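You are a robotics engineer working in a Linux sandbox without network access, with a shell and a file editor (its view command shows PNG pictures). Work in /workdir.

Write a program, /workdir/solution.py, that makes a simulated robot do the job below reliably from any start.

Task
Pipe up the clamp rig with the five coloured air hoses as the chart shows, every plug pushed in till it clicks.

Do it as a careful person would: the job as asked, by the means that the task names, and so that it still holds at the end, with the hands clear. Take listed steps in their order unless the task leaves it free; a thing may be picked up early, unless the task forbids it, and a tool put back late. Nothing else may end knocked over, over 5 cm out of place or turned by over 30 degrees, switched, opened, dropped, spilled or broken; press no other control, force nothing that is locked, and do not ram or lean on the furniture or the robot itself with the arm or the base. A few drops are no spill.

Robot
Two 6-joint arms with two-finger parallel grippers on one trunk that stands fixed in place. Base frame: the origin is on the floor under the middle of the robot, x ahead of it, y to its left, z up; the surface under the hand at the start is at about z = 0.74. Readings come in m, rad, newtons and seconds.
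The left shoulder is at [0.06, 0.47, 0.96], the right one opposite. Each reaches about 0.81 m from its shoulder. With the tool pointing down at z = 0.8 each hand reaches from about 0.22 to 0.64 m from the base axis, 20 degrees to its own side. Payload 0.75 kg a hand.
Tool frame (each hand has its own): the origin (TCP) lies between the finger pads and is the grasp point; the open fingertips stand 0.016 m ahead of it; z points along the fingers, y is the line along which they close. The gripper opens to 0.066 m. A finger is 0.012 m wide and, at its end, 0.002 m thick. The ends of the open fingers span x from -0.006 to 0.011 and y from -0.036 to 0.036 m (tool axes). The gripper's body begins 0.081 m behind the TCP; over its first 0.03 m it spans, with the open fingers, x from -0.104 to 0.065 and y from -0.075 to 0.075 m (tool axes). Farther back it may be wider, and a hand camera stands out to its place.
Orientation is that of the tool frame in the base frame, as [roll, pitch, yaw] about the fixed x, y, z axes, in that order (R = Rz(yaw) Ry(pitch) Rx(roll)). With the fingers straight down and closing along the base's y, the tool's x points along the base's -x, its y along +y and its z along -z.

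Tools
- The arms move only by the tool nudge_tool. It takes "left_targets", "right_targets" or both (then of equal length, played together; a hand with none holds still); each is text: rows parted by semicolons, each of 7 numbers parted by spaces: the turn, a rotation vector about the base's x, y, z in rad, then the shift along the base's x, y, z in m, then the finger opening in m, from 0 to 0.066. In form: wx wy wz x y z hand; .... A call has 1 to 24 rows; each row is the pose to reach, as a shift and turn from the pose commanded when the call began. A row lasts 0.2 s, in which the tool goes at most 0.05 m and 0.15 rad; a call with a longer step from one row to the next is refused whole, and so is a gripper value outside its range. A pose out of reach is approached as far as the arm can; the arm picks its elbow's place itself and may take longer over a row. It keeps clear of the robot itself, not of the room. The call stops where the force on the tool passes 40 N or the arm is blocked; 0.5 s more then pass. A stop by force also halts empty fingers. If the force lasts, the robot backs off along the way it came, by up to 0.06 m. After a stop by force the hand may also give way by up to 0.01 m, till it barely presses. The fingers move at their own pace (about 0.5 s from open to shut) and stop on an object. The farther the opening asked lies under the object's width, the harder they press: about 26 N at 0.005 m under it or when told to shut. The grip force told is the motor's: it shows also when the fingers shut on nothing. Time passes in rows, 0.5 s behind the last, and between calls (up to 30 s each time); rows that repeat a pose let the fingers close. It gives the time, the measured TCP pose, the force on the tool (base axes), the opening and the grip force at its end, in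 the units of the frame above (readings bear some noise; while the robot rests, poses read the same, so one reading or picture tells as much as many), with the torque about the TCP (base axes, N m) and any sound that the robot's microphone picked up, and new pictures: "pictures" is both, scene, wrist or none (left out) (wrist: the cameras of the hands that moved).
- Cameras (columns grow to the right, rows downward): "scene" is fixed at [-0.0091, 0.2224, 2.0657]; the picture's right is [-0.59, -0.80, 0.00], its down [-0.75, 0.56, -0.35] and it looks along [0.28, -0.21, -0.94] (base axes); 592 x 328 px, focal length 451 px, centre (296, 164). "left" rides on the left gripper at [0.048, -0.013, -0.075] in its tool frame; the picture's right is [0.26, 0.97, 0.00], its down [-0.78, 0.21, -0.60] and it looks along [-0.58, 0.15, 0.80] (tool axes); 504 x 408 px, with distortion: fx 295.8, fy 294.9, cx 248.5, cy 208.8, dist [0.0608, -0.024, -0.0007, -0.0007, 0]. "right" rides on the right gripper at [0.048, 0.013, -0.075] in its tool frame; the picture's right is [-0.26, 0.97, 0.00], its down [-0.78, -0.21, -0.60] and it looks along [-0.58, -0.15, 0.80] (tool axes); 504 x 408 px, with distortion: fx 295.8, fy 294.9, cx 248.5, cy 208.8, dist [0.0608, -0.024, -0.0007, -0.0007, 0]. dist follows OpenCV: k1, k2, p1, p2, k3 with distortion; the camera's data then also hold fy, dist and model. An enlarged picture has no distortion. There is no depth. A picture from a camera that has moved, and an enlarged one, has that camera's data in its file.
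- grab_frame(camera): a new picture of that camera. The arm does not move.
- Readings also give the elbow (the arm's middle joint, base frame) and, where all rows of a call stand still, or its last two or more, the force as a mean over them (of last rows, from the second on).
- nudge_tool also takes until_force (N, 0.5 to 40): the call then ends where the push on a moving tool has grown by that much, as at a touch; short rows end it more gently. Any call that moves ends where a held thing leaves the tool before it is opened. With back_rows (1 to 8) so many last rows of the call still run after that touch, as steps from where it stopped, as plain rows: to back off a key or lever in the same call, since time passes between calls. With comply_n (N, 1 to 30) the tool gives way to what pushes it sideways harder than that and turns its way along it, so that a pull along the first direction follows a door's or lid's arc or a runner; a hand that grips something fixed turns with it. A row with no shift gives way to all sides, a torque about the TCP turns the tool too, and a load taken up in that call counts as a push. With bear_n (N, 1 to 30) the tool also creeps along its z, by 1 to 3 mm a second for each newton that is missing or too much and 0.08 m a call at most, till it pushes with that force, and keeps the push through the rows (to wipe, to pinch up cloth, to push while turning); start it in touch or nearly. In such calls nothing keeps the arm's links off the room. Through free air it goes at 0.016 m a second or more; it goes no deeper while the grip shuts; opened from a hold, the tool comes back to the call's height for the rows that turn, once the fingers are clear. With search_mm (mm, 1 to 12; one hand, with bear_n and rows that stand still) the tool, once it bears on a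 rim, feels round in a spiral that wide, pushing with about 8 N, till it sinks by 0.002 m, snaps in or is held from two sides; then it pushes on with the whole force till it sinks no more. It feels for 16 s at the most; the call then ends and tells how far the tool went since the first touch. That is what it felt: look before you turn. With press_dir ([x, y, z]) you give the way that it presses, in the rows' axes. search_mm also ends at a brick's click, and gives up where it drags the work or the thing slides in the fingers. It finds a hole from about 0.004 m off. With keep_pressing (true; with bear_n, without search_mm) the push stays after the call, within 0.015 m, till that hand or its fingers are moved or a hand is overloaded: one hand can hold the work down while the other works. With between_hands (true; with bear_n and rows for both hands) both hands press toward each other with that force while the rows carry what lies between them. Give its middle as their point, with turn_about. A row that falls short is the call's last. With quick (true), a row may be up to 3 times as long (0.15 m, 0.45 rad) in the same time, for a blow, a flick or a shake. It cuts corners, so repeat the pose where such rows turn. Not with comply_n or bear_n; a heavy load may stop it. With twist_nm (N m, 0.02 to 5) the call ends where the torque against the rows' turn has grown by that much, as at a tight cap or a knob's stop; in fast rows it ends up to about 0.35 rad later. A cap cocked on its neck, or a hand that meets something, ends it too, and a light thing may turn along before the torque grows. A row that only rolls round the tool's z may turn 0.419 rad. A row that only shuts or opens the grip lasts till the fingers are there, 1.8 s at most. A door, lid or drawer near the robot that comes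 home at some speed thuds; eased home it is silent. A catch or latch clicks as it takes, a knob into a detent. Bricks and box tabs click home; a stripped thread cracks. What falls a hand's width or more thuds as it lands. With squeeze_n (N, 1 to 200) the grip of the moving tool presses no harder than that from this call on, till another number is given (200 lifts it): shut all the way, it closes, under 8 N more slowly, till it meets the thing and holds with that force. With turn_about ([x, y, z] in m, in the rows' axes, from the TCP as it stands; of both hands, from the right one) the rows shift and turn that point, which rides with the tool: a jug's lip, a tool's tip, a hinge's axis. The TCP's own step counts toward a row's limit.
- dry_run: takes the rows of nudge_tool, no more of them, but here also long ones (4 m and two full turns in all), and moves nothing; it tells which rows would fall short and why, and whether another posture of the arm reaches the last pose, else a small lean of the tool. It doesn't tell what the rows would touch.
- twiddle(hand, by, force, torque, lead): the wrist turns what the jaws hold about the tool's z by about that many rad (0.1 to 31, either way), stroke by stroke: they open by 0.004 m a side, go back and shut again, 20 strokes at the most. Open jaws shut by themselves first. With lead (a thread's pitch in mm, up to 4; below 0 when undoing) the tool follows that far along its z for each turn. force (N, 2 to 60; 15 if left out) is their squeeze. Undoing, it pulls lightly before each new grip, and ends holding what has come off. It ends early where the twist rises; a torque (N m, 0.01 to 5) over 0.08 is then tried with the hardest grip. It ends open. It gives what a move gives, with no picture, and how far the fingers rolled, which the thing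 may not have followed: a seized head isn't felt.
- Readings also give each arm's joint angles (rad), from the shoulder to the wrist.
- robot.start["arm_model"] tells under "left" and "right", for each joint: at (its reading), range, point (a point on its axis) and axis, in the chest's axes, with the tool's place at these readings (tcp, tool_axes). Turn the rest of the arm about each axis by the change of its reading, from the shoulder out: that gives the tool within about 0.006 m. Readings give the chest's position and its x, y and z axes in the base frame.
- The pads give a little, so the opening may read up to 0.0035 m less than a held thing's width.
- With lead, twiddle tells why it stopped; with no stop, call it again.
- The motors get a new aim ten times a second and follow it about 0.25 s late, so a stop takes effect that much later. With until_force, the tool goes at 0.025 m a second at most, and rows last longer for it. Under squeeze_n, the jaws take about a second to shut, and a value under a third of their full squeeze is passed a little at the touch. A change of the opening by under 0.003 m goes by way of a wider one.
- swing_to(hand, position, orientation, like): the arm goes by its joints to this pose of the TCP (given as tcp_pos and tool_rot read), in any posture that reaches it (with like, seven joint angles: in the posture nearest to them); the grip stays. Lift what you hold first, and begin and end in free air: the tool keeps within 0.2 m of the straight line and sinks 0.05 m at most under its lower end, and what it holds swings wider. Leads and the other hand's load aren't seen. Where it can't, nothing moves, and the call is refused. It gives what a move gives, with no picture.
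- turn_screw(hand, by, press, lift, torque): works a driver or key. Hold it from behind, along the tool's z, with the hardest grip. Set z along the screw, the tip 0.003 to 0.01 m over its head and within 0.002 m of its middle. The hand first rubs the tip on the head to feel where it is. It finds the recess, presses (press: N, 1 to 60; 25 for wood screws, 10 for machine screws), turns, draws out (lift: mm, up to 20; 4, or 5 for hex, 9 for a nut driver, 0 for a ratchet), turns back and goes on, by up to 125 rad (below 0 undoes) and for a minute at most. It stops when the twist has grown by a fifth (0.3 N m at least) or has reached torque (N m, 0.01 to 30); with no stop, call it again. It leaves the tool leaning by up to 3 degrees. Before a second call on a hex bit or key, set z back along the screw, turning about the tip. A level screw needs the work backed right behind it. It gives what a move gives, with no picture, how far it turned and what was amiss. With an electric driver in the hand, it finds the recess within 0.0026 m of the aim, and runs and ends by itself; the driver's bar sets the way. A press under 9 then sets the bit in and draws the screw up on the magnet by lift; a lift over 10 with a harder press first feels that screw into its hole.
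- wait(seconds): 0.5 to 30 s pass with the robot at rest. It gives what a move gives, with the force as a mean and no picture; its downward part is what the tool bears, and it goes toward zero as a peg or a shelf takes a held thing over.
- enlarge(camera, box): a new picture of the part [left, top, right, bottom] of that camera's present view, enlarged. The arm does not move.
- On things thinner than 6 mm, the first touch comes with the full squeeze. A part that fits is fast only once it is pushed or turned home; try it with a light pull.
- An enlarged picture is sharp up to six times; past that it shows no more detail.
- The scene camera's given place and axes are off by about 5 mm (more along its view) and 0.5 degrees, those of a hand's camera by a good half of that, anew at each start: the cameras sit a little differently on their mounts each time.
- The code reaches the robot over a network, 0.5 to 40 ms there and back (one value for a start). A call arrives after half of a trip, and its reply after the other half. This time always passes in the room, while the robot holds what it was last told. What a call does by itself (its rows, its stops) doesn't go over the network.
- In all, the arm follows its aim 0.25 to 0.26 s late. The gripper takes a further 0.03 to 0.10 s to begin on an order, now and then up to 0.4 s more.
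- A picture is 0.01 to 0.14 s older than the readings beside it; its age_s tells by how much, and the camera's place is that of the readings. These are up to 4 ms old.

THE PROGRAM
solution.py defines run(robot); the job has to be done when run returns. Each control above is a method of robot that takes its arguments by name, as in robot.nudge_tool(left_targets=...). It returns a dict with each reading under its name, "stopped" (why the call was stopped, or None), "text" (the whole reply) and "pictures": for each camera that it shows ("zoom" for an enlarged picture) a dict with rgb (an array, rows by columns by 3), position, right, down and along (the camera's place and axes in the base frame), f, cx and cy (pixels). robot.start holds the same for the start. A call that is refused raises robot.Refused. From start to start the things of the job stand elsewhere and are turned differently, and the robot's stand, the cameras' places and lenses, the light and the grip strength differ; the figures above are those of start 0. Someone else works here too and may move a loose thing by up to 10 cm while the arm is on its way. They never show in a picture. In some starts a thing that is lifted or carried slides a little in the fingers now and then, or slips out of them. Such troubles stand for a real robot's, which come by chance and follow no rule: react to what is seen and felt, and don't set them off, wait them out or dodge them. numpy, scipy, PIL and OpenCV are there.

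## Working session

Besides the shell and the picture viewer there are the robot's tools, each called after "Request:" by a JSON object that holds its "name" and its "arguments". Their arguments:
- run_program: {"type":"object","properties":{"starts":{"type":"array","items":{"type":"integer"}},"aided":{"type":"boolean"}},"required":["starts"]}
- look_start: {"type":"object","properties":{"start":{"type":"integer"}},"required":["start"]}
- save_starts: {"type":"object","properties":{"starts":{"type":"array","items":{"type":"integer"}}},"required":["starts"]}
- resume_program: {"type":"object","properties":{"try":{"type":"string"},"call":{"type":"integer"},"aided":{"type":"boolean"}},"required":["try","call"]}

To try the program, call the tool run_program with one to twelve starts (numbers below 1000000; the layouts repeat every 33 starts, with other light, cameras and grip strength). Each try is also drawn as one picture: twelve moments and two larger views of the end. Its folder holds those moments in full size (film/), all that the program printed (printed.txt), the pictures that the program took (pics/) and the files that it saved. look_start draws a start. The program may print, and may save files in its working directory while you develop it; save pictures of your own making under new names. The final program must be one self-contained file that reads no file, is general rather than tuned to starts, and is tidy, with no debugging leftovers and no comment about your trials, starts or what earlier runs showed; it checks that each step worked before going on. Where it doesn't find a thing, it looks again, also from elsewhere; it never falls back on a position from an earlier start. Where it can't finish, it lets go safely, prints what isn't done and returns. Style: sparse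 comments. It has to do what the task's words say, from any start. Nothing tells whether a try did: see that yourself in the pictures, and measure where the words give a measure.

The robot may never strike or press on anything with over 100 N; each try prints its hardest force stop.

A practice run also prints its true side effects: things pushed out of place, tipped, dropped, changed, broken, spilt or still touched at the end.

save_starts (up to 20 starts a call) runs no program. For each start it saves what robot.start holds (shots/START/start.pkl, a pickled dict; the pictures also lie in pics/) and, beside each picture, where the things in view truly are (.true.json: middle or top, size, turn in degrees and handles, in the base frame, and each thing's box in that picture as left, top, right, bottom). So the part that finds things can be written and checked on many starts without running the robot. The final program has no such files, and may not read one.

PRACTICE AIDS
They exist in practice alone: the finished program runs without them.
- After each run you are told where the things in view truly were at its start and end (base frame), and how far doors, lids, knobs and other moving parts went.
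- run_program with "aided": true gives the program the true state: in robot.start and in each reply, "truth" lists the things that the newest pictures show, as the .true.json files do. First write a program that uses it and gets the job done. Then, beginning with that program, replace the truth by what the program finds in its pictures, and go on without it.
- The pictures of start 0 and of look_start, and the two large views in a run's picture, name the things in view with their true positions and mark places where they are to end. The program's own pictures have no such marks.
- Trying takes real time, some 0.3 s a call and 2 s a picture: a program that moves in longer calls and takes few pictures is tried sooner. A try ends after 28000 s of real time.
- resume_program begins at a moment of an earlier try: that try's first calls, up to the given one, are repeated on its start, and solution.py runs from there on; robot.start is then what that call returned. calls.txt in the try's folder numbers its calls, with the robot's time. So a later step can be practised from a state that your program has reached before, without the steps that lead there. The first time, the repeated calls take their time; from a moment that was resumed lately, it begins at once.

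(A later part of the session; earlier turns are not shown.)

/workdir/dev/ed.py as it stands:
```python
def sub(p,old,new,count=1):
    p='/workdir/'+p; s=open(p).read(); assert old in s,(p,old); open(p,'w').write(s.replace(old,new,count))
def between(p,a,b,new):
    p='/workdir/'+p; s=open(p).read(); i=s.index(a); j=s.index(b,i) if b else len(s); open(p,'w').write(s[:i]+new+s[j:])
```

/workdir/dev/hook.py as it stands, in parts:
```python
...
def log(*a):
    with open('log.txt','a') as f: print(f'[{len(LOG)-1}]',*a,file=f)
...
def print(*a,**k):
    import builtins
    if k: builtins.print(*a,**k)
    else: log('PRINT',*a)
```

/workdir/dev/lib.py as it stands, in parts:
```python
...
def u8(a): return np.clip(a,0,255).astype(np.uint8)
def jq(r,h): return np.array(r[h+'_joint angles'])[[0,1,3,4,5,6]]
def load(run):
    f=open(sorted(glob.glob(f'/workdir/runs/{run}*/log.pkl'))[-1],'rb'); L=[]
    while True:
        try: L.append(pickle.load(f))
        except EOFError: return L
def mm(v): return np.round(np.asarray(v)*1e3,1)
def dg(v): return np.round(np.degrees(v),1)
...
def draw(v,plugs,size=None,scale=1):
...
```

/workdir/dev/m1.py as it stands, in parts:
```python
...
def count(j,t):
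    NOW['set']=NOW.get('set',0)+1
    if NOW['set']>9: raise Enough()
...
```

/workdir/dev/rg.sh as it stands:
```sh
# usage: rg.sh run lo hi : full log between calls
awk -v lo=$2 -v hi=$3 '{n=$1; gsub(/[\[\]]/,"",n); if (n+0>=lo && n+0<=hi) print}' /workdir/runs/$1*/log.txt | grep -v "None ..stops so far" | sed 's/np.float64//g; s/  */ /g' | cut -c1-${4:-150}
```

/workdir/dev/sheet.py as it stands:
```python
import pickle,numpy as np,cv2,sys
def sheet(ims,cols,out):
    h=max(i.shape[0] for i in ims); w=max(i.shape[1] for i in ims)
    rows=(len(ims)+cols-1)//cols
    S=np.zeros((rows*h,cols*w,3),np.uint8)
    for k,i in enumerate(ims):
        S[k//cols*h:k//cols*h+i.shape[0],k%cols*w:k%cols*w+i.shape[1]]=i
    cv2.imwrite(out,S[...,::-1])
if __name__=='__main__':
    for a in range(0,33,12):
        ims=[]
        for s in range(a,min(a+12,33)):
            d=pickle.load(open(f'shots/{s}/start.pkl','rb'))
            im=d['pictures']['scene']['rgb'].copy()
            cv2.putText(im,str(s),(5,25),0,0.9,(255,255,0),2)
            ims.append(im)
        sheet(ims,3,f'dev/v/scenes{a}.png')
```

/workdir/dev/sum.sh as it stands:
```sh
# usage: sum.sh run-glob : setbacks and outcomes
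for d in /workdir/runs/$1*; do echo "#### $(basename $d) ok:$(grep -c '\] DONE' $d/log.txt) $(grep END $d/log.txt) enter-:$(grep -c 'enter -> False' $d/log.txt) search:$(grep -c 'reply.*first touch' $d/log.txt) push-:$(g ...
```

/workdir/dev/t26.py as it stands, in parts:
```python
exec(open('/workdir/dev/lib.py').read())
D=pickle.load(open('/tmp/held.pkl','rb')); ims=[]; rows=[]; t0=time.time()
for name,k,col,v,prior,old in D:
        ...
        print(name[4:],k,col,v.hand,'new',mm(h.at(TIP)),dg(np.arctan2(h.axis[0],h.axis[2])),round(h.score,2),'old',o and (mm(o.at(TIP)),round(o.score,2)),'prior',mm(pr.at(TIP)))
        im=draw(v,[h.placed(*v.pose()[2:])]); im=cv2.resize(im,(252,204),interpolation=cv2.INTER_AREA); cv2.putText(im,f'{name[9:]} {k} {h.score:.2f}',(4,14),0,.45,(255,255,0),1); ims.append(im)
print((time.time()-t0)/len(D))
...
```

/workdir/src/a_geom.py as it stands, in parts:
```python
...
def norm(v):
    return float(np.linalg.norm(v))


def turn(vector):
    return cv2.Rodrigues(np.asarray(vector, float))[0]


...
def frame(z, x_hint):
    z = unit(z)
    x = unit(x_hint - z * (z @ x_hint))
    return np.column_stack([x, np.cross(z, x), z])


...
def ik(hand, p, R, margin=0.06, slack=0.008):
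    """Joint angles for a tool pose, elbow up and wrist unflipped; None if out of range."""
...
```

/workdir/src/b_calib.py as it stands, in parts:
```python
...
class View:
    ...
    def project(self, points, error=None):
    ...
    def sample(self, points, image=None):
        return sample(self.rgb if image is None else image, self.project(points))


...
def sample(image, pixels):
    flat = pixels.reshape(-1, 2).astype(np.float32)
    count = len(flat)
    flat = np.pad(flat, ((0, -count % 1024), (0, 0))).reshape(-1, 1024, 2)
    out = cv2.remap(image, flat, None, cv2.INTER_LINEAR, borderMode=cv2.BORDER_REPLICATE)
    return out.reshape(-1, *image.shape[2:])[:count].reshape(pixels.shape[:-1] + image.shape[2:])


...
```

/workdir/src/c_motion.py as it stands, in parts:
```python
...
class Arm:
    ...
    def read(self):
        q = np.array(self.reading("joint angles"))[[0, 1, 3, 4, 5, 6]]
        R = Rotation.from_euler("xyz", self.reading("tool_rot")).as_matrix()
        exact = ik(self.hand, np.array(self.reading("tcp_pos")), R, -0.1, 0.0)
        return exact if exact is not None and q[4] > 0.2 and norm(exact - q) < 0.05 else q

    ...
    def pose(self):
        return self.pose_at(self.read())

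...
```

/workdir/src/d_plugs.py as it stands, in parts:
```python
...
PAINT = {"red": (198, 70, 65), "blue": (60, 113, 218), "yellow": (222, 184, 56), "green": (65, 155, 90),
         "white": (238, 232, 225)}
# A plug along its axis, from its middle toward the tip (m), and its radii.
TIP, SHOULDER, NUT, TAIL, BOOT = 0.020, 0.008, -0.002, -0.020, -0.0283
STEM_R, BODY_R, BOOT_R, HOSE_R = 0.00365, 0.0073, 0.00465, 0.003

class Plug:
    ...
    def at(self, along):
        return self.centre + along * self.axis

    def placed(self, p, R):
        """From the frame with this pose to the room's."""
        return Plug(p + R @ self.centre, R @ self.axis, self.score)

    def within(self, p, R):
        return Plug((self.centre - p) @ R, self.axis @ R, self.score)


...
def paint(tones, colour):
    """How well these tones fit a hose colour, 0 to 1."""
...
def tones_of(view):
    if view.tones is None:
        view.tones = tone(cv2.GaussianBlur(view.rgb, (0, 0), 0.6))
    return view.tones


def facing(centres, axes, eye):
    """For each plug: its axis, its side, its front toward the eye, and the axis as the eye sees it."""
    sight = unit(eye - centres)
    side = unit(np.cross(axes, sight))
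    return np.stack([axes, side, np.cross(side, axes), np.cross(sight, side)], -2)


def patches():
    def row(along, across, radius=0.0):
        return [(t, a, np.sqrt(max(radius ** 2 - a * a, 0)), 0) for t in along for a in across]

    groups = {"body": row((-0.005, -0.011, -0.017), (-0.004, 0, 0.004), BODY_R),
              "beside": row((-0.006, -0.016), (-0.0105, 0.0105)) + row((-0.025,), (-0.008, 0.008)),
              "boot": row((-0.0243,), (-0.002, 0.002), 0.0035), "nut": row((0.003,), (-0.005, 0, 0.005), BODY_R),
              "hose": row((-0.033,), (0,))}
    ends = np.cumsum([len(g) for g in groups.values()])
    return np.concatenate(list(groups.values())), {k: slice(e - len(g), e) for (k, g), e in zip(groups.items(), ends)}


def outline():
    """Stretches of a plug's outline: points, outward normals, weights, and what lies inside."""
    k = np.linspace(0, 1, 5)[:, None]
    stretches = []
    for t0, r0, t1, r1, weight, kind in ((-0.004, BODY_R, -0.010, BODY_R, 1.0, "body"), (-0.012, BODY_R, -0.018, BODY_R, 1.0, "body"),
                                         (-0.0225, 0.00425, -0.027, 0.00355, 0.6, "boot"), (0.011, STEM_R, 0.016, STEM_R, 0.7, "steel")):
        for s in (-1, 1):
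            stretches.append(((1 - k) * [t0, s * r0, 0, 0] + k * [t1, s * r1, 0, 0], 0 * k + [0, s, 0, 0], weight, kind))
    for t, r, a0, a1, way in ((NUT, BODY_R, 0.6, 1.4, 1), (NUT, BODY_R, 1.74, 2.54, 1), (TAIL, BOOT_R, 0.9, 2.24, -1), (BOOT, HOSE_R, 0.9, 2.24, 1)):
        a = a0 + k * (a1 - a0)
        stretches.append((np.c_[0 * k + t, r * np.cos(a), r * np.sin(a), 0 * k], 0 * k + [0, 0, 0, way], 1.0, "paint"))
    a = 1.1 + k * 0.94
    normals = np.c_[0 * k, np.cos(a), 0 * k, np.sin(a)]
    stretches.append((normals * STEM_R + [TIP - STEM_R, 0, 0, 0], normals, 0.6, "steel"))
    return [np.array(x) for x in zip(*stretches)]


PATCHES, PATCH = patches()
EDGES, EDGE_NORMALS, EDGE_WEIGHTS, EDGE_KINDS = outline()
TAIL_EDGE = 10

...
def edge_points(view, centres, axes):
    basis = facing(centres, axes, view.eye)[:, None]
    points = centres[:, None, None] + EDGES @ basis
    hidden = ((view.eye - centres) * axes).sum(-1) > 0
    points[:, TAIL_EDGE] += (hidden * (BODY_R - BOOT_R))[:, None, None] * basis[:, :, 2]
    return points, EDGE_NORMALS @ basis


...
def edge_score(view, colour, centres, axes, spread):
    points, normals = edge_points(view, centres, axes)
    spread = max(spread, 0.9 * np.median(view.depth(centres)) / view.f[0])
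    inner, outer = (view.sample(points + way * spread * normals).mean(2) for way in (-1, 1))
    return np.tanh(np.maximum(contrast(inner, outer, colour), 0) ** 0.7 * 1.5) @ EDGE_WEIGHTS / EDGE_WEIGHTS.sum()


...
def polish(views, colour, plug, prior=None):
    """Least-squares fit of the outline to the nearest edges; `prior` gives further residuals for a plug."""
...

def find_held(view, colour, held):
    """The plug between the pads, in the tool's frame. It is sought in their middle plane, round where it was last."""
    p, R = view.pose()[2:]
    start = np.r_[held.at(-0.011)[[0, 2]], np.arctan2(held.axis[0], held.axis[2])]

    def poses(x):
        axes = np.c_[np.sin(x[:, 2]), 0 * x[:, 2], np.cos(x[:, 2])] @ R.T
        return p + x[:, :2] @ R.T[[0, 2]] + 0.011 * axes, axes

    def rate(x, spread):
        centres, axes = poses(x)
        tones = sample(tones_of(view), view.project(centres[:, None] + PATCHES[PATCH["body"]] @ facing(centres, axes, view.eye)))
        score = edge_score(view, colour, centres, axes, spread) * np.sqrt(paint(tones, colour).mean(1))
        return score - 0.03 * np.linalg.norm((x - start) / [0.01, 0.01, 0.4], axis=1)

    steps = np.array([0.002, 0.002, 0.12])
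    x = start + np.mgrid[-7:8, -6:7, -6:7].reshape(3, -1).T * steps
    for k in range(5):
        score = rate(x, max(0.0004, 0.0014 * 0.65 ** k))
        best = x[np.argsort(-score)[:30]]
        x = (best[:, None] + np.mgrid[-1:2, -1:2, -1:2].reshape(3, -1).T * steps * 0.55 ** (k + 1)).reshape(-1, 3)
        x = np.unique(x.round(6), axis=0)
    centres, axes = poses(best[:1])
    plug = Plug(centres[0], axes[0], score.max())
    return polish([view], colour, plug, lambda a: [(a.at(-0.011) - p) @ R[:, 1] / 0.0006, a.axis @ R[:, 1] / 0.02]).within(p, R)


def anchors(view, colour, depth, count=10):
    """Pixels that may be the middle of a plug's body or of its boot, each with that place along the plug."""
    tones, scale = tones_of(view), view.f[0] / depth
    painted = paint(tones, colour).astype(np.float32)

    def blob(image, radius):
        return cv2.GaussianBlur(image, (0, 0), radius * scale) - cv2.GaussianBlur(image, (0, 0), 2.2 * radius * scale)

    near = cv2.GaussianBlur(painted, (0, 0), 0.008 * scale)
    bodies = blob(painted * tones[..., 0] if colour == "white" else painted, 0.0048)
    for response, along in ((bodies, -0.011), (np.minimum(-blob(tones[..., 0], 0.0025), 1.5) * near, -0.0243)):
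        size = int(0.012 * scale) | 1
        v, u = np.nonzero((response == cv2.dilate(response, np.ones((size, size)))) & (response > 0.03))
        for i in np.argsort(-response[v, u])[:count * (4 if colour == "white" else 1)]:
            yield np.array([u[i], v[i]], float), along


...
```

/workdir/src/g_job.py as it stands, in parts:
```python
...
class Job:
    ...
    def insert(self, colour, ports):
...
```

View /workdir/dev/v/s.png

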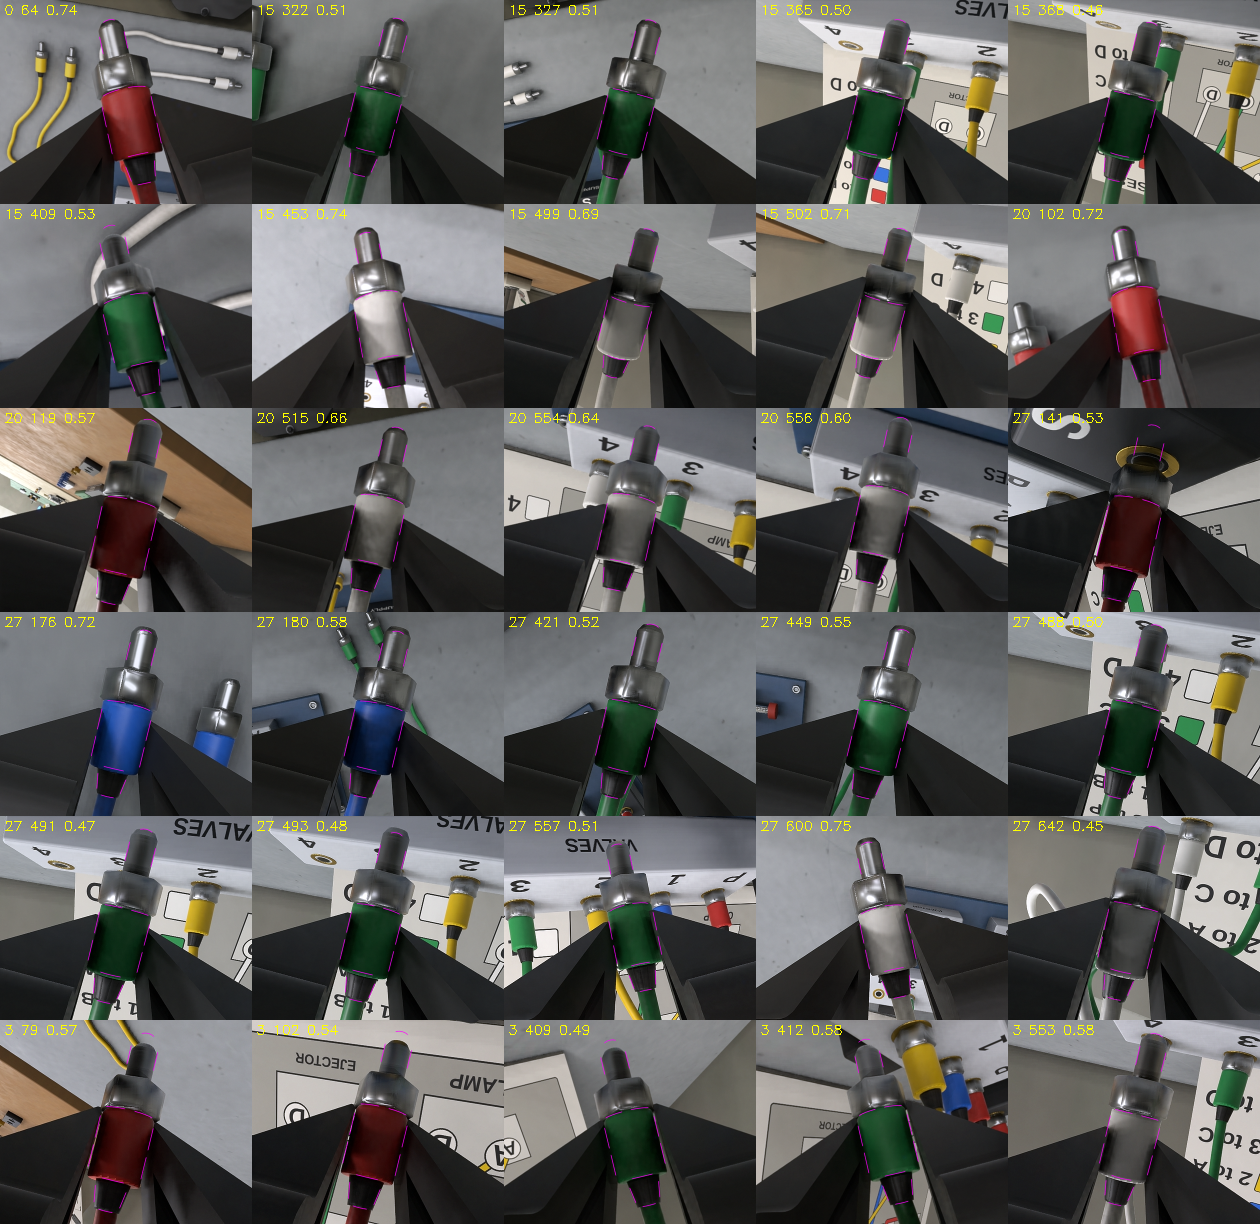

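```bash
cd /workdir && cat > dev/t27.py <<'E'
exec(open('/workdir/dev/lib.py').read())
D=pickle.load(open('/tmp/held.pkl','rb')); ims=[]
want=[tuple(a.split(':')) for a in sys.argv[1:]]
for name,k,col,v,prior,old in D:
    if (name[9:],str(k)) not in want: continue
    v.rgb=v.rgb.astype(np.float32)
    h=find_held(v,col,Plug(*prior)); pl=h.placed(*v.pose()[2:])
    keep=v.rgb; v.rgb=255*(np.clip(keep/255,0,1))**.6
    im=draw(v,[pl],scale=1.5); v.rgb=keep
    c=(v.project(pl.at(-.004))*1.5).astype(int); im=np.pad(im,((300,300),(300,300),(0,0)))[c[1]+20:c[1]+600,c[0]+170:c[0]+430].copy()
    cv2.putText(im,f'{name[9:]} {k} {h.score:.2f}',(4,14),0,.45,(255,255,0),1); ims.append(im)
sheet(ims,5,'/workdir/dev/v/s.png')
E
python3 dev/t27.py 27:449 27:488 0:64 27:176 3:618
```

```text
(no output)
```

View /workdir/dev/v/s.png

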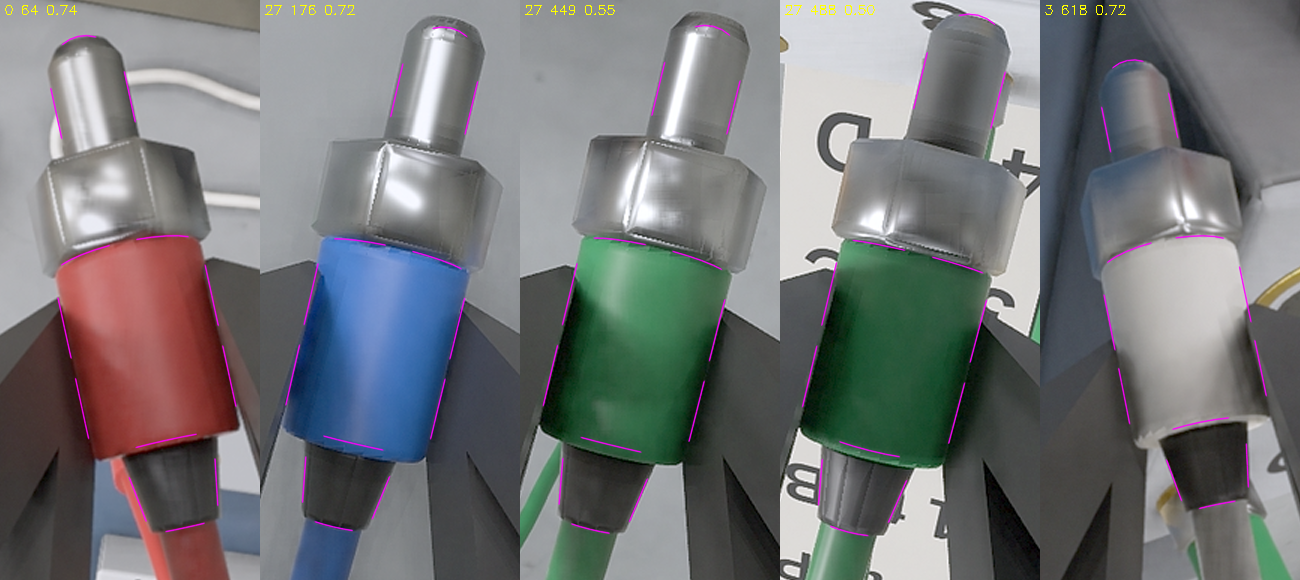

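```bash
cd /workdir && python3 - <<'E'
import json,glob
f=sorted(glob.glob('shots/*/pics/*scene*.true.json'))[0]; T=json.load(open(f)); T=T if isinstance(T,list) else list(T.values())[0]
print([t for t in T if 'plug' in t['name']][0])
E
cat > dev/t28.py <<'E'
# unwrapped profiles along the near side of the plug, to read its lengths
exec(open('/workdir/dev/lib.py').read())
D=pickle.load(open('/tmp/held.pkl','rb')); ims=[]
for name,k,col,v,prior,old in D[::7][:26]:
    v.rgb=v.rgb.astype(np.float32)
    h=find_held(v,col,Plug(*prior)); pl=h.placed(*v.pose()[2:])
    B=facing(pl.centre[None],pl.axis[None],v.eye)[0]
    t=np.arange(.024,-.033,-.0001)[:,None]; a=np.linspace(.5,np.pi-.5,46)[None]
    r=np.where(t>.0085,STEM_R,np.where(t>-.0215,BODY_R,np.interp(t,[-.0283,-.02],[.0033,.00465])))
    P=pl.centre+t[...,None]*B[0]+(r*np.cos(a))[...,None]*B[1]+(r*np.sin(a))[...,None]*B[2]
    im=u8(255*np.clip(v.sample(P)/255,0,1)**.6); im=np.pad(im,((0,14),(0,3),(0,0)))
    for x in (TIP,SHOULDER,NUT,TAIL,BOOT): im[int(round((.024-x)/.0001)),-9:]=(255,0,255)
    cv2.putText(im,f'{dg(np.arctan2(h.axis[0],h.axis[2])):.0f}',(4,582),0,.45,(255,255,0),1); ims.append(im)
sheet(ims,26,'/workdir/dev/v/s.png')
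E
python3 dev/t28.py
```

```text
Traceback (most recent call last):
  File "<stdin>", line 3, in <module>
TypeError: 'float' object is not iterable
```

View /workdir/dev/v/s.png

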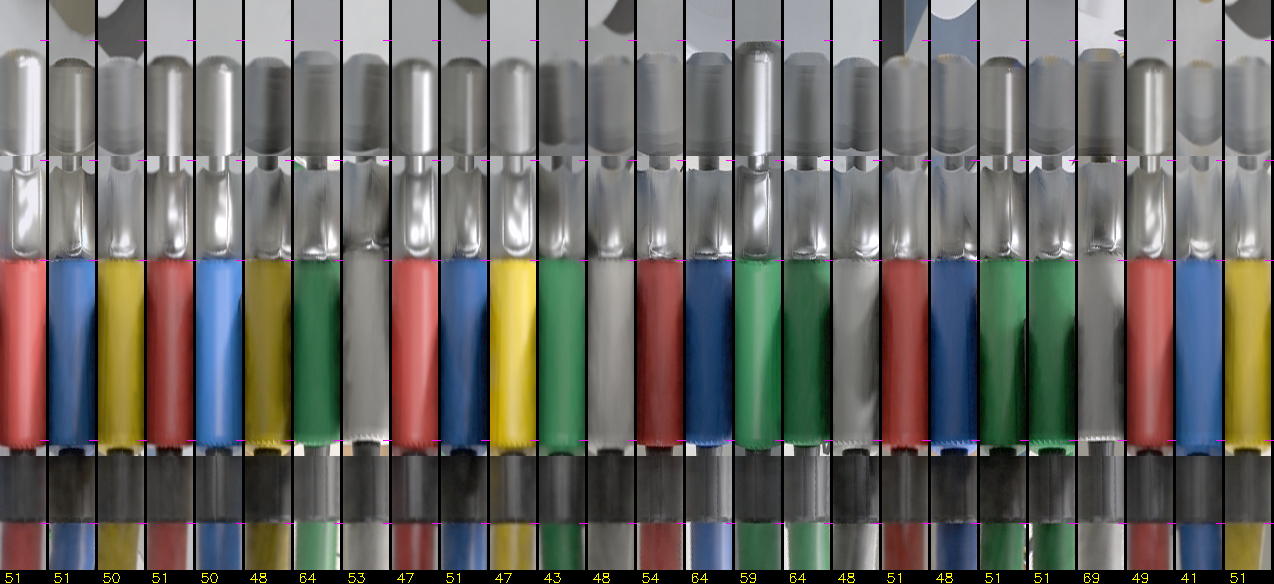

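```bash
cd /workdir && python3 - <<'E'
import pickle,re,glob,numpy as np
D=pickle.load(open('runs/023_start15/log.pkl','rb'))
print([t for t in D[2]['truth'] if 'plug' in t['name']][0])
r=[]
for f in glob.glob('runs/023*/log.txt'):
    for l in open(f):
        m=re.search(r'(held (\w+)|refind).*tilt (\d+) az.*s=(\S+) err.*ttilt (\d+)',l)
        if m and 55<int(m[5])<80 and m[2] and float(m[4])>.5: r.append(int(m[3])-int(m[5]))
print(len(r),np.mean(r),np.std(r))
E
```

```text
{'name': 'red hose plug', 'centre': [0.276, -0.342, 0.747], 'size': [0.015, 0.017, 0.04], 'yaw': -167.0, 'tilt': 90, 'foot_top_z': [0.74, 0.755]}
28 -0.5714285714285714 1.5907898179514348
```

```bash
cd /workdir && cat > /tmp/e.py <<'E'
import sys; sys.path.insert(0,'/workdir/dev')
from ed import *
d='src/d_plugs.py'
sub(d,'TIP, SHOULDER, NUT, TAIL, BOOT = 0.020, 0.008, -0.002, -0.020, -0.0283\nSTEM_R, BODY_R, BOOT_R, HOSE_R = 0.00365,','TIP, NUT, TAIL, BOOT = 0.020, -0.0015, -0.020, -0.0278\nTIP_R, STEM_R, BODY_R, BOOT_R, HOSE_R = 0.0025, 0.00365,')
sub(d,'''    for t, r, a0, a1, way in ((NUT, BODY_R, 0.6, 1.4, 1), (NUT, BODY_R, 1.74, 2.54, 1), (TAIL, BOOT_R, 0.9, 2.24, -1), (BOOT, HOSE_R, 0.9, 2.24, 1)):
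''','''    for t, r, a0, a1, way, kind in ((NUT, BODY_R, 0.6, 1.4, 1, "paint"), (NUT, BODY_R, 1.74, 2.54, 1, "paint"),
                                    (TAIL, BOOT_R, 0.9, 2.24, -1, "paint"), (BOOT, HOSE_R, 0.9, 2.24, 1, "paint"),
                                    (TIP, TIP_R, 0.9, 2.24, 1, "steel")):
''')
between(d,'[0, 0, 0, way], 1.0, "paint"))','    return [np.array(x) for x in zip(*stretches)]','[0, 0, 0, way], 0.8 if t == TIP else 1.0, kind))\n')
sub(d,'TAIL_EDGE = 10','TAIL_EDGE, TIP_EDGE = 10, 12')
sub(d,'''    hidden = ((view.eye - centres) * axes).sum(-1) > 0
    points[:, TAIL_EDGE] += (hidden * (BODY_R - BOOT_R))[:, None, None] * basis[:, :, 2]
''','''    ahead = ((view.eye - centres) * axes).sum(-1)[:, None, None]
    points[:, TAIL_EDGE] += (ahead > TAIL) * (BODY_R - BOOT_R) * basis[:, :, 2]
    points[:, TIP_EDGE] -= (ahead > TIP) * 2 * EDGES[TIP_EDGE, :, 2:3] * basis[:, :, 2]
''')
sub(d,'((-0.0225, 0.00425, -0.027, 0.00355','(-0.022, 0.00425, -0.0265, 0.00355') if False else None
sub(d,'(-0.0225, 0.00425, -0.027, 0.00355','(-0.022, 0.00425, -0.0265, 0.00355')
sub(d,'row((-0.0243,)','row((-0.024,)')
sub(d,'* near, -0.0243)','* near, -0.024)')
between(d,'def find_held(','def anchors(','''def find_held(view, colour, held):
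    """The plug between the pads, in the tool's frame. It is sought near their middle plane, round where it was last."""
    p, R = view.pose()[2:]
    start = np.r_[held.at(-0.011) * [1, 0, 1], np.arctan2(held.axis[0], held.axis[2])]

    def poses(x):
        axes = np.c_[np.sin(x[:, 3]), 0 * x[:, 3], np.cos(x[:, 3])] @ R.T
        return p + x[:, :3] @ R.T + 0.011 * axes, axes

    def rate(x, spread):
        centres, axes = poses(x)
        tones = sample(tones_of(view), view.project(centres[:, None] + PATCHES[PATCH["body"]] @ facing(centres, axes, view.eye)))
        score = edge_score(view, colour, centres, axes, spread) * np.sqrt(paint(tones, colour).mean(1))
        return score - 0.02 * np.linalg.norm((x - start) / [0.01, 0.0012, 0.01, 0.4], axis=1)

    steps = np.array([0.002, 0.0007, 0.002, 0.12])
    x = start + np.mgrid[-7:8, 0:1, -6:7, -6:7].reshape(4, -1).T * steps
    for k in range(6):
        score = rate(x, max(0.0004, 0.0015 * 0.7 ** k))
        best = x[np.argsort(-score)[:60 if k < 2 else 16]]
        x = best[:, None] + np.mgrid[-1:2, -1:2, -1:2, -1:2].reshape(4, -1).T * steps * 0.75 ** k * [0.5, 1, 1, 0.5]
        x = np.unique(x.reshape(-1, 4).round(6), axis=0)
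    centres, axes = poses(best[:1])
    plug = Plug(centres[0], axes[0], score.max())
    return polish([view], colour, plug, lambda a: [(a.at(-0.011) - p) @ R[:, 1] / 0.001, a.axis @ R[:, 1] / 0.02]).within(p, R)


''')
E
python3 /tmp/e.py; cat > dev/t26.py <<'E'
exec(open('/workdir/dev/lib.py').read())
D=pickle.load(open('/tmp/held.pkl','rb')); ims=[]; rows=[]; t0=time.time(); last={}; pairs=[]
for name,k,col,v,prior,old in D:
    v.rgb=v.rgb.astype(np.float32)
    h=find_held(v,col,Plug(*prior)); o=old and Plug(*old); pr=Plug(*prior)
    key=name,v.hand
    same=key in last and last[key][1] is not None and norm(last[key][1].centre-pr.centre)<1e-6
    d=h.at(TIP)-last[key][0].at(TIP) if same else np.zeros(3)
    if same: pairs.append((norm(d),norm(o.at(TIP)-pr.at(TIP)) if o else .02))
    rows.append((col,h.score))
    if norm(d)>.0015 or h.score<.45:
        print(name[4:],k,col,v.hand,'new',mm(h.at(TIP)),dg(np.arctan2(h.axis[0],h.axis[2])),round(h.score,2),'moved',mm(d),dg(np.arctan2(*last[key][0].axis[[0,2]])) if same else '')
        for vv,hh in ([(last[key][2],last[key][0])] if same else [])+[(v,h)]:
            im=draw(vv,[hh.placed(*vv.pose()[2:])])[:,130:390].copy(); im=cv2.resize(im,(182,286),interpolation=cv2.INTER_AREA); cv2.putText(im,f'{name[9:]} {k} {hh.score:.2f}',(4,14),0,.45,(255,255,0),1); ims.append(im)
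    last[key]=h,o,v
print((time.time()-t0)/len(D), len(pairs), mm(np.percentile(pairs,[25,50,75,90],axis=0)).T)
for c in PAINT:
    r=np.array([x[1] for x in rows if x[0]==c]); print(c,len(r),np.percentile(r,[0,10,50,90]).round(2))
sheet(ims[:24],8,'/workdir/dev/v/s.png')
E
python3 dev/t26.py 2>&1 | sed 's/np.float64//g; s/array//g'
```

```text
start0 105 red left new [21.9 -0.2 31.3] 48.7 0.66 moved [ 1.2 -0.1 -1.1] 45.6
start15 136 red left new [27.9 -0.2 23. ] 51.2 0.61 moved [ 1.6 -0.1 -1.8] 46.4
start15 413 green right new [22.4 -0.7 25.4] 43.2 0.56 moved [-3.1 -0.4  2. ] 51.8
start15 477 white right new [27.1  0.7 27.7] 52.6 0.76 moved [ 1.7  0.4 -1.7] 48.2
start15 497 white left new [22.5 -0.  23.2] 67.7 0.71 moved [ 3.  -0.2 -2.2] 45.6
start20 106 red right new [26.1  0.6 29.6] 49.4 0.75 moved [ 1.6  0.1 -1.1] 44.5
start20 151 red left new [31.1 -0.  13.6] 59.0 0.67 moved [ 1.   0.1 -1.4] 56.8
start20 471 green left new [29.7 -0.6 28.8] 55.0 0.57 moved [ 2.  -0.5 -1.5] 49.7
start20 515 white left new [28.4 -0.1 27.7] 54.1 0.68 moved [ 1.4  0.1 -1.8] 50.0
start27 259 yellow right new [24.5  0.1 30.3] 48.6 0.74 moved [ 0.7  0.3 -3.7] 51.5
start27 559 green right new [25.2  0.8 32.8] 54.0 0.59 moved [ 1.5  0.3 -1.6] 50.1
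start27 616 white right new [29.6  0.5 23.3] 64.1 0.52 moved [ 2.2 -0.  -2.5] 56.6
start27 639 white left new [28.1 -0.2 19.8] 61.4 0.7 moved [ 2.6  0.1 -4.7] 46.3
start3 412 green right new [27.4 -0.2 19.6] 51.3 0.63 moved [ 2.3  0.5 -1.9] 46.1
start3 559 white left new [29.4  0.4 31.2] 58.8 0.67 moved [-3.   0.6  5. ] 65.6
start3 623 white right new [32.5  0.8 29.8] 57.1 0.65 moved [ 3.   0.5 -3. ] 49.3
start3 640 white right new [29.5  0.  28.3] 56.6 0.63 moved [-2.9 -0.7 -1.5] 57.1
start3 642 white right new [27.9 -0.  30.1] 52.1 0.6 moved [-1.7 -0.   1.9] 56.6
start8 100 red left new [27.6 -0.2 20.1] 44.6 0.69 moved [ 1.1 -0.2 -1.2] 41.4
start8 187 blue left new [27.4  0.1 27.6] 63.4 0.62 moved [-0.3  0.7 -2.2] 51.3
start8 189 blue left new [29.7 -0.7 23.3] 68.2 0.6 moved [ 2.3 -0.8 -4.3] 63.4
start8 266 yellow left new [24.2 -0.6 35.6] 49.7 0.58 moved [ 1.2 -0.2 -1.3] 46.7
start8 474 white left new [31.9 -0.5 27.5] 59.2 0.75 moved [ 2.5 -0.4 -3.1] 52.0
1.0648260416160704 120 [[0.2 0.3 0.9 2.5]
 [0.2 0.4 2.2 4.3]]
red 39 [0.51 0.59 0.67 0.78]
blue 35 [0.57 0.6  0.68 0.76]
yellow 33 [0.58 0.62 0.74 0.8 ]
green 42 [0.49 0.56 0.6  0.68]
white 42 [0.5  0.58 0.7  0.8 ]
```

View /workdir/dev/v/s.png

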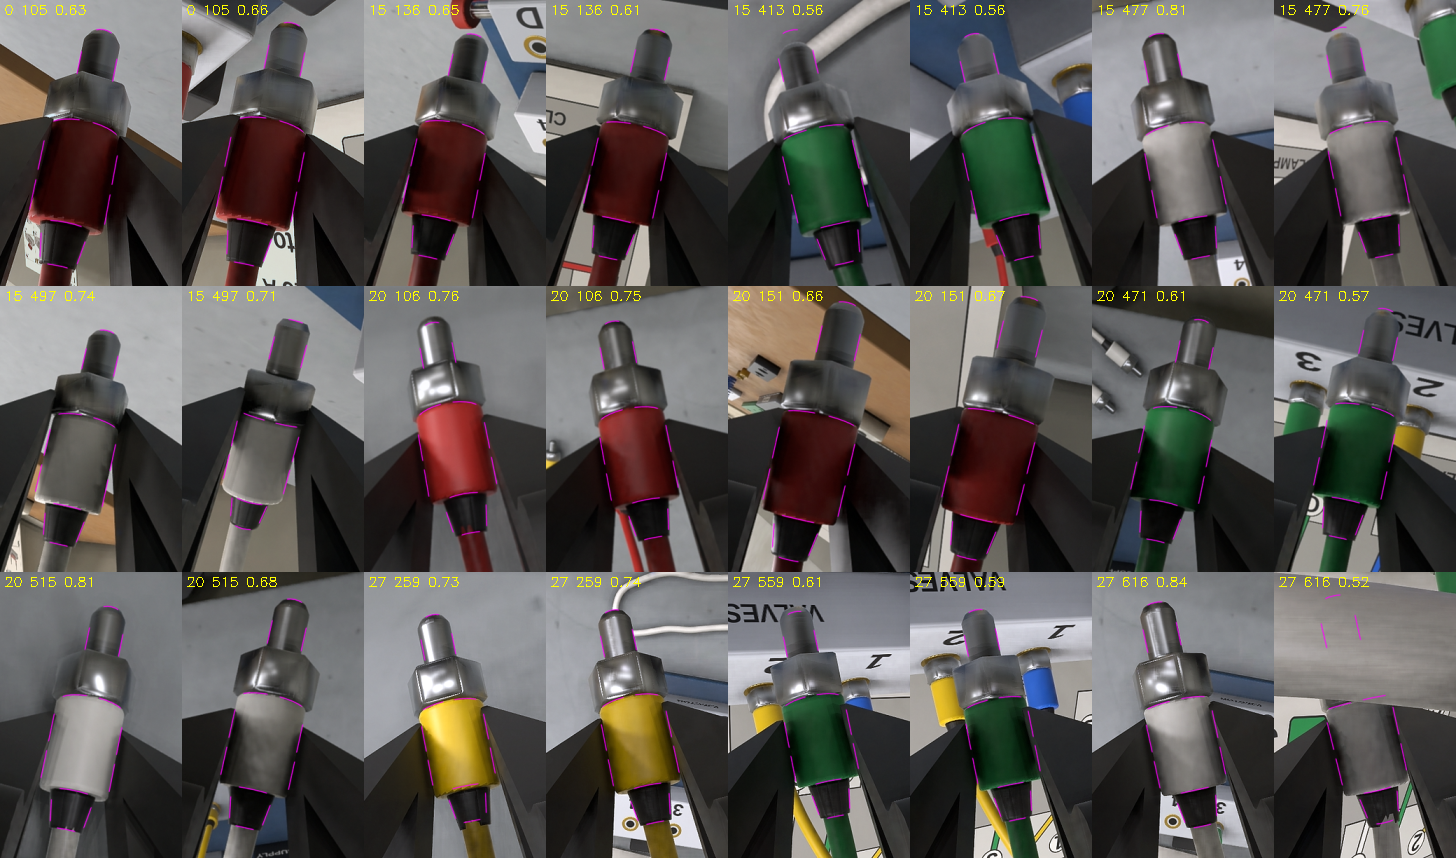

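```bash
cd /workdir && sh dev/rg.sh 023_start0 228 366 135 | grep -v "find.* 1 |\|== ('recover\|reply nudge_tool stopped in row . (right hand): the force" | cut -c1-135 | head -75
```

```text
[229] refind [ 333.1 -145.9 929. ] tilt 26 az -168 s=0.73 err [11.1 9.1 -1. ] ttilt 26 moved [ 0.2 -0.6 -0.6]
[232] took tip [26.4 -0. 25.8] slant 49.6 y -0.0 s=0.00 w=14.5 F 25.8
[233] held left tip [26.5 -0. 23.2] slant 48.0 y -0.7 s=0.65 w=14.5 | [ 332.8 -144.4 930.5] tilt 27 az -165 s=0.65 err [ 9.8 10.6 0.5] 
[233] == ('insert', ['yellow', ['2', 'A']]) t 378.5 cpu 89
[233] share [('right', '2', (-119.5)), ('left', 'A', (100.2))]
[236] held right tip [25.8 0.5 29.8] slant 50.4 y 0.6 s=0.66 w=13.5 | [526.8 -71.6 835.2] tilt 1 az -131 s=0.66 err [ 6.8 12.4 0.2] tti
[237] tip run [-0.6 -1.2 8.1] 10.0 lag [ 2. -5. -5. -3. -2. 9.]
[238] socket [-0.9 0.4 1.2]
[239] tip run [0.8 0.4 5. ] 3.0 lag [ 3. -4. -3. 4. -5. 2.]
[240] tip run [0.6 0.9 4.2] 3.0 lag [ 2. -4. -2. 4. -3. -1.]
[241] tip run [0.4 0. 3. ] 3.0 lag [ 2. -4. -1. 5. -3. -2.]
[242] tip [-0.3 0.3 1.2] F [1.1, 1.0, 3.7] 0.0
[243] tip [-0.7 0.3 -1.2] F [-0.7, -0.6, 5.0] 0.0
[244] tip [-0.5 0.3 -1.4] F [-5.4, -5.2, 6.1] 0.0
[245] tip [ 0.3 0.8 -1.3] F [0.6, -1.2, 8.4] 2.0
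[246] tip [ 0.2 0.8 -1.3] F [0.7, 0.8, 10.0] 4.0
[247] tip [-0.4 0.4 -1.3] F [0.6, 0.4, 12.8] 6.0
[248] reply nudge_tool None ['the right tool went since the first touch: [-0.0005, -0.0045, -0.0046]']
[250] enter -> True 2 [-1.3 -4.2 -6.4] [-3.5, -0.9, 1.6] 12
[251] tip [ 0.7 -2. -6.2] F [-1.4, -3.4, 11.8] 4.0
[252] tip [ 0.4 -2.2 -6.7] F [-1.3, -3.0, 15.6] 7.0
[253] tip [ 0.7 -2.1 -6.7] F [-1.4, -2.1, 18.1] 10.0
[254] tip [-0.2 -4.8 -9.6] F [-3.3, -5.3, 19.2] 13.0
[255] tip [ -0.1 -6.3 -12.5] F [-6.2, -7.2, 22.6] 13.0
[255] push -> False 2 [ -0.1 -6.3 -12.5] [-6.2, -7.2, 22.6] 5
[255] PRINT yellow hose: the plug in the right hand didn't click into port 2
[255] put_down right 13.3
[258] take right side [-0.49 -0.87 0. ] 50.0
[260] PRINT yellow hose: the yellow plug is no longer where it was
[264] == ('hand_over', ['yellow']) t 435.4 cpu 92
[267] held left tip [26.8 0.3 23.5] slant 50.5 y 0.3 s=0.72 w=14.6 | [ 240.1 200. 1134.9] tilt 58 az 134 s=0.72 err [1.1 5. 1.9] ttilt 
[271] find yellow 2 | [261.5 115.3 901.9] tilt 3 az -157 s=0.69 err [ 4.5 9.3 -3.1] ttilt 3
[271] take right side [-0.64 -0.77 0.04] 50.0
[273] refind [259.5 115.6 904.7] tilt 4 az -161 s=0.75 err [ 3.5 8.6 -1.3] ttilt 3 moved [-2. 0.3 2.6]
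[275] refind [259.7 115.7 904.3] tilt 4 az -158 s=0.77 err [ 3.7 8.7 -1.7] ttilt 3 moved [ 0.2 0.1 -0.4]
[278] took tip [26. -0. 25.2] slant 49.9 y -0.0 s=0.00 w=13.7 F 25.8
[279] held right tip [27.5 0.1 23.7] slant 48.1 y -0.0 s=0.66 w=13.7 | [258.1 115.1 904.6] tilt 3 az -176 s=0.66 err [ 2.1 8.1 -1.4] tt
[279] == ('insert', ['yellow', ['2', 'A']]) t 467.0 cpu 101
[279] share [('right', '2', (-119.5)), ('left', 'A', (105.2))]
[282] held right tip [27.7 0.2 23.7] slant 48.5 y 0.1 s=0.65 w=13.7 | [524.9 -69.7 836.8] tilt 0 az -122 s=0.65 err [ 5.9 12.3 -0.2] tt
[283] tip run [ 1.5 0.4 12.2] 10.0 lag [-18. -6. -6. -4. 0. 21.]
[284] socket [-1.1 0.9 1.1]
[285] tip run [ 2.6 -2.1 3.2] 3.0 lag [-15. -7. -3. -1. -3. 18.]
[286] tip run [ 2.3 -2.3 2.6] 3.0 lag [-12. -7. -3. -3. -3. 19.]
[287] tip run [ 1.9 -2. 2.1] 3.0 lag [-11. -8. -3. -5. -2. 22.]
[288] tip run [ 1.2 -1.5 2.1] 3.0 lag [-9. -9. -2. -5. -2. 21.]
[289] tip run [ 0.5 -1.3 1.6] 3.0 lag [ -9. -10. -2. 1. -2. 14.]
[290] tip [ 0.3 -1. 0.5] F [-2.6, 2.8, 2.7] 0.0
[291] tip [ 0.6 -0.9 0.6] F [-0.1, 2.3, 1.7] 0.0
[292] tip [ 0.2 -1.2 -1.4] F [-2.4, 0.8, 3.4] 2.0
[293] tip [ 0.1 -1.2 -1.6] F [-1.6, 1.2, 5.6] 2.0
[294] tip [-0.7 -1.7 -4.4] F [0.8, 3.2, 5.2] 4.0
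[295] tip [-0.8 -1.8 -6.5] F [-0.4, 1.8, 7.1] 4.0
[295] enter -> True 2 [-0.8 -1.8 -6.5] [-0.4, 1.8, 7.1] 11
[296] tip [-0.8 -1.7 -7.3] F [-2.6, 0.4, 8.1] 4.0
[297] tip [-0.7 -1.6 -8.1] F [-2.6, 0.2, 11.6] 7.0
[298] tip [-0.9 -1.9 -8.7] F [0.2, 3.8, 15.0] 10.0
[299] reply nudge_tool None ['heard: snap']
[299] tip [ -1.6 -3.1 -12.6] F [4.1, 7.1, 15.3] 13.0
[299] push -> True 2 [ -1.6 -3.1 -12.6] [4.1, 7.1, 15.3] 4
[304] PRINT yellow hose: a move was stopped: stopped in row 6 (right hand): the force on the tool passed its limit at 40 N (the reading
[304] put_down left 13.9
[316] PRINT yellow hose: a move was stopped: stopped in row 4 (right hand): the force on the tool passed its limit at 40 N (the reading
[320] PRINT yellow hose: a move was stopped: stopped in row 4 (right hand): the force on the tool passed its limit at 40 N (the reading
[324] PRINT yellow hose: a move was stopped: stopped in row 3 (right hand): the force on the tool passed its limit at 40 N (the reading
[325] reply nudge_tool None ['heard: pop']
[325] == ('fetch', ['yellow', ['A']]) t 541.3 cpu 110
[349] find yellow 2 | [ 604.7 -416.5 769.2] tilt 5 az -25 s=0.29 err [ 28.7 -104.5 7.2] ttilt 2 | [ 588.6 -306.7 755.1] tilt 14 az -131
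[354] find yellow 2 | [523.4 -79.9 862.4] tilt 11 az -85 s=0.34 err [ 80.4 -58.9 -21.6] ttilt 9 | [460.8 3.4 849.8] tilt 29 az -115 s=0
[359] find yellow 2 | [423.2 -34.7 817.4] tilt 11 az -6 s=0.32 err [8.2 8.3 3.4] ttilt 7 | [514.6 -98.5 807.2] tilt 6 az -76 s=0.32 err
[364] find yellow 2 | [391.2 47.3 817.3] tilt 135 az 177 s=0.15 err [ 29.2 482.3 -159.7] ttilt 11
[365] PRINT yellow hose: no loose yellow plug was found
[365] == ('fetch', ['yellow', ['A']]) t 636.7 cpu 142
```

```bash
cd /workdir && cat > dev/t29.py <<'E'
exec(open('/workdir/dev/lib.py').read())
# tracks the commanded pose and prints its lag per call
L=load(sys.argv[1]); h=sys.argv[2]; lo,hi=int(sys.argv[3]),int(sys.argv[4]); pose=None
for i,(n,k,r) in enumerate(L[:hi+1]):
    if n=='swing_to' and k['hand']==h: pose=np.array(k['position']),Rotation.from_euler('xyz',k['orientation']).as_matrix()
    elif n=='nudge_tool' and h+'_targets' in k and pose:
        row=np.array(k[h+'_targets'].split(';')[-1].split(),float); pose=pose[0]+row[3:6],turn(row[:3])@pose[1]
    else: continue
    if i>=lo:
        c=ik(h,*pose,-.2,0); print(i,n[:5],k.get(h+'_targets','').count(';')+1,None if c is None else mm(c-jq(r,h)).round(),jq(r,h).round(2),r[h+'_force'],r['t'],(r.get('stopped') or '')[:20])
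E
python3 dev/t29.py 023_start0 right 247 284
```

```text
247 nudge 1 [  1.  16.   9. -13.  -6.   3.] [ 0.57  0.68  1.6   1.44  0.42 -1.72] [0.6, 0.4, 12.8] 398.9 
248 nudge 2 [ 13.   8.   9.  15. -29.  -6.] [ 0.56  0.69  1.6   1.41  0.44 -1.71] [-2.2, 1.9, 11.6] 415.6 
250 swing 1 [  2. -23.  -5.  13.  -0. -11.] [ 0.56  0.69  1.6   1.4   0.44 -1.7 ] [-3.5, -0.9, 1.6] 417.1 
251 nudge 1 [ 4. 12.  4. -1. -7. -3.] [ 0.57  0.7   1.6   1.47  0.42 -1.75] [-1.4, -3.4, 11.8] 418.0 
252 nudge 1 [  4.  19.   9. -12.  -8.   1.] [ 0.57  0.7   1.6   1.46  0.42 -1.75] [-1.3, -3.0, 15.6] 418.8 
253 nudge 1 [  2.  30.  14. -23.  -8.  13.] [ 0.57  0.69  1.6   1.46  0.41 -1.77] [-1.4, -2.1, 18.1] 419.5 
254 nudge 1 [ 4. 38. 14. -9. -6.  2.] [ 0.57  0.69  1.6   1.43  0.41 -1.76] [-3.3, -5.3, 19.2] 420.2 
255 nudge 1 [  4.  39.  12.   7.  -4. -11.] [ 0.57  0.7   1.61  1.43  0.41 -1.76] [-6.2, -7.2, 22.6] 421.0 
256 nudge 2 [ -0. -27.  -7. -11.  -0.  12.] [ 0.57  0.7   1.6   1.44  0.41 -1.77] [0.4, 1.4, 0.5] 421.9 
257 nudge 2 [ -0. -27.  -7.   5.  -0.  -4.] [ 0.57  0.7   1.6   1.43  0.41 -1.75] [0.3, 0.2, -1.1] 423.1 
258 nudge 7 [ -4. -46.   6.  -3.   3.   3.] [ 0.51  0.46  1.84  1.4   0.46 -1.76] [6.7, 5.5, -4.6] 425.0 
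259 nudge 1 [  4.  -4. -16.   3.  -3.   7.] [ 0.52  0.49  1.8   1.44  0.46 -1.73] [-6.1, -4.1, 3.4] 425.9 
261 nudge 1 [  0. -21.  -4.   1.   2.   2.] [ 0.52  0.49  1.8   1.44  0.46 -1.73] [3.6, 1.4, -0.5] 428.0 
262 nudge 2 [  0. -21.  -4.  -4.   2.   7.] [ 0.52  0.49  1.8   1.44  0.46 -1.73] [3.9, 0.9, 0.0] 428.9 
263 nudge 7 [ -7. -42.   4.   3.  11.  -1.] [ 0.44  0.25  2.    1.3   0.52 -1.64] [7.0, 5.0, -3.3] 430.9 
264 nudge 19 [ -1. -25. -11.  -4.   5.   6.] [ 0.26 -0.39  1.95 -0.01  1.63  0.35] [2.2, 0.7, -4.2] 435.4 
268 nudge 19 [  2.  -1. -15.  -9. -10.   3.] [ 1.5   0.38  1.68 -0.93  0.86  1.3 ] [-0.3, -8.9, 0.6] 446.3 
270 nudge 17 [ -2. -41.   2.   6.  -4.  -4.] [ 1.04  0.19  1.96  0.66  0.34 -1.04] [5.1, 9.1, -0.9] 450.4 
272 nudge 17 [  3.  -3. -14. -13.   2.  15.] [ 1.37  0.34  1.64 -0.8   0.59  1.17] [-0.8, -9.5, -0.1] 460.6 
274 nudge 4 [ -2.  -6. -12.  -5.  -7.  -2.] [ 1.34  0.46  1.54 -0.74  0.57  1.1 ] [-3.2, -9.7, 0.5] 462.4 
276 nudge 3 [ -2.  -1. -20.   7.   2.  -7.] [ 1.33  0.51  1.49 -0.72  0.55  1.07] [-3.1, -10.0, 0.6] 464.3 
277 nudge 3 [ -1.  -3. -18.  -2.   4.   1.] [ 1.32  0.55  1.45 -0.7   0.55  1.05] [-1.7, -10.1, 1.5] 465.5 
278 nudge 4 [ -1.  -6. -13.  -2.   1.   1.] [ 1.32  0.56  1.44 -0.7   0.56  1.05] [-1.9, -10.8, 0.5] 467.0 
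280 nudge 21 [-17. -12.  -0.  12.  -9.  16.] [ 0.6   0.62  1.52  0.96  0.47 -1.22] [-2.1, 6.7, -1.4] 473.1 
281 nudge 3 [-22. -10.  -1.  16.  -3.   7.] [ 0.59  0.66  1.53  1.09  0.43 -1.32] [-1.8, 6.2, 0.9] 474.3 
283 nudge 8 [-18.  -7.  -5.  -4.  -1.  20.] [ 0.58  0.68  1.54  1.22  0.42 -1.46] [-0.1, 4.7, 1.6] 476.9 
```

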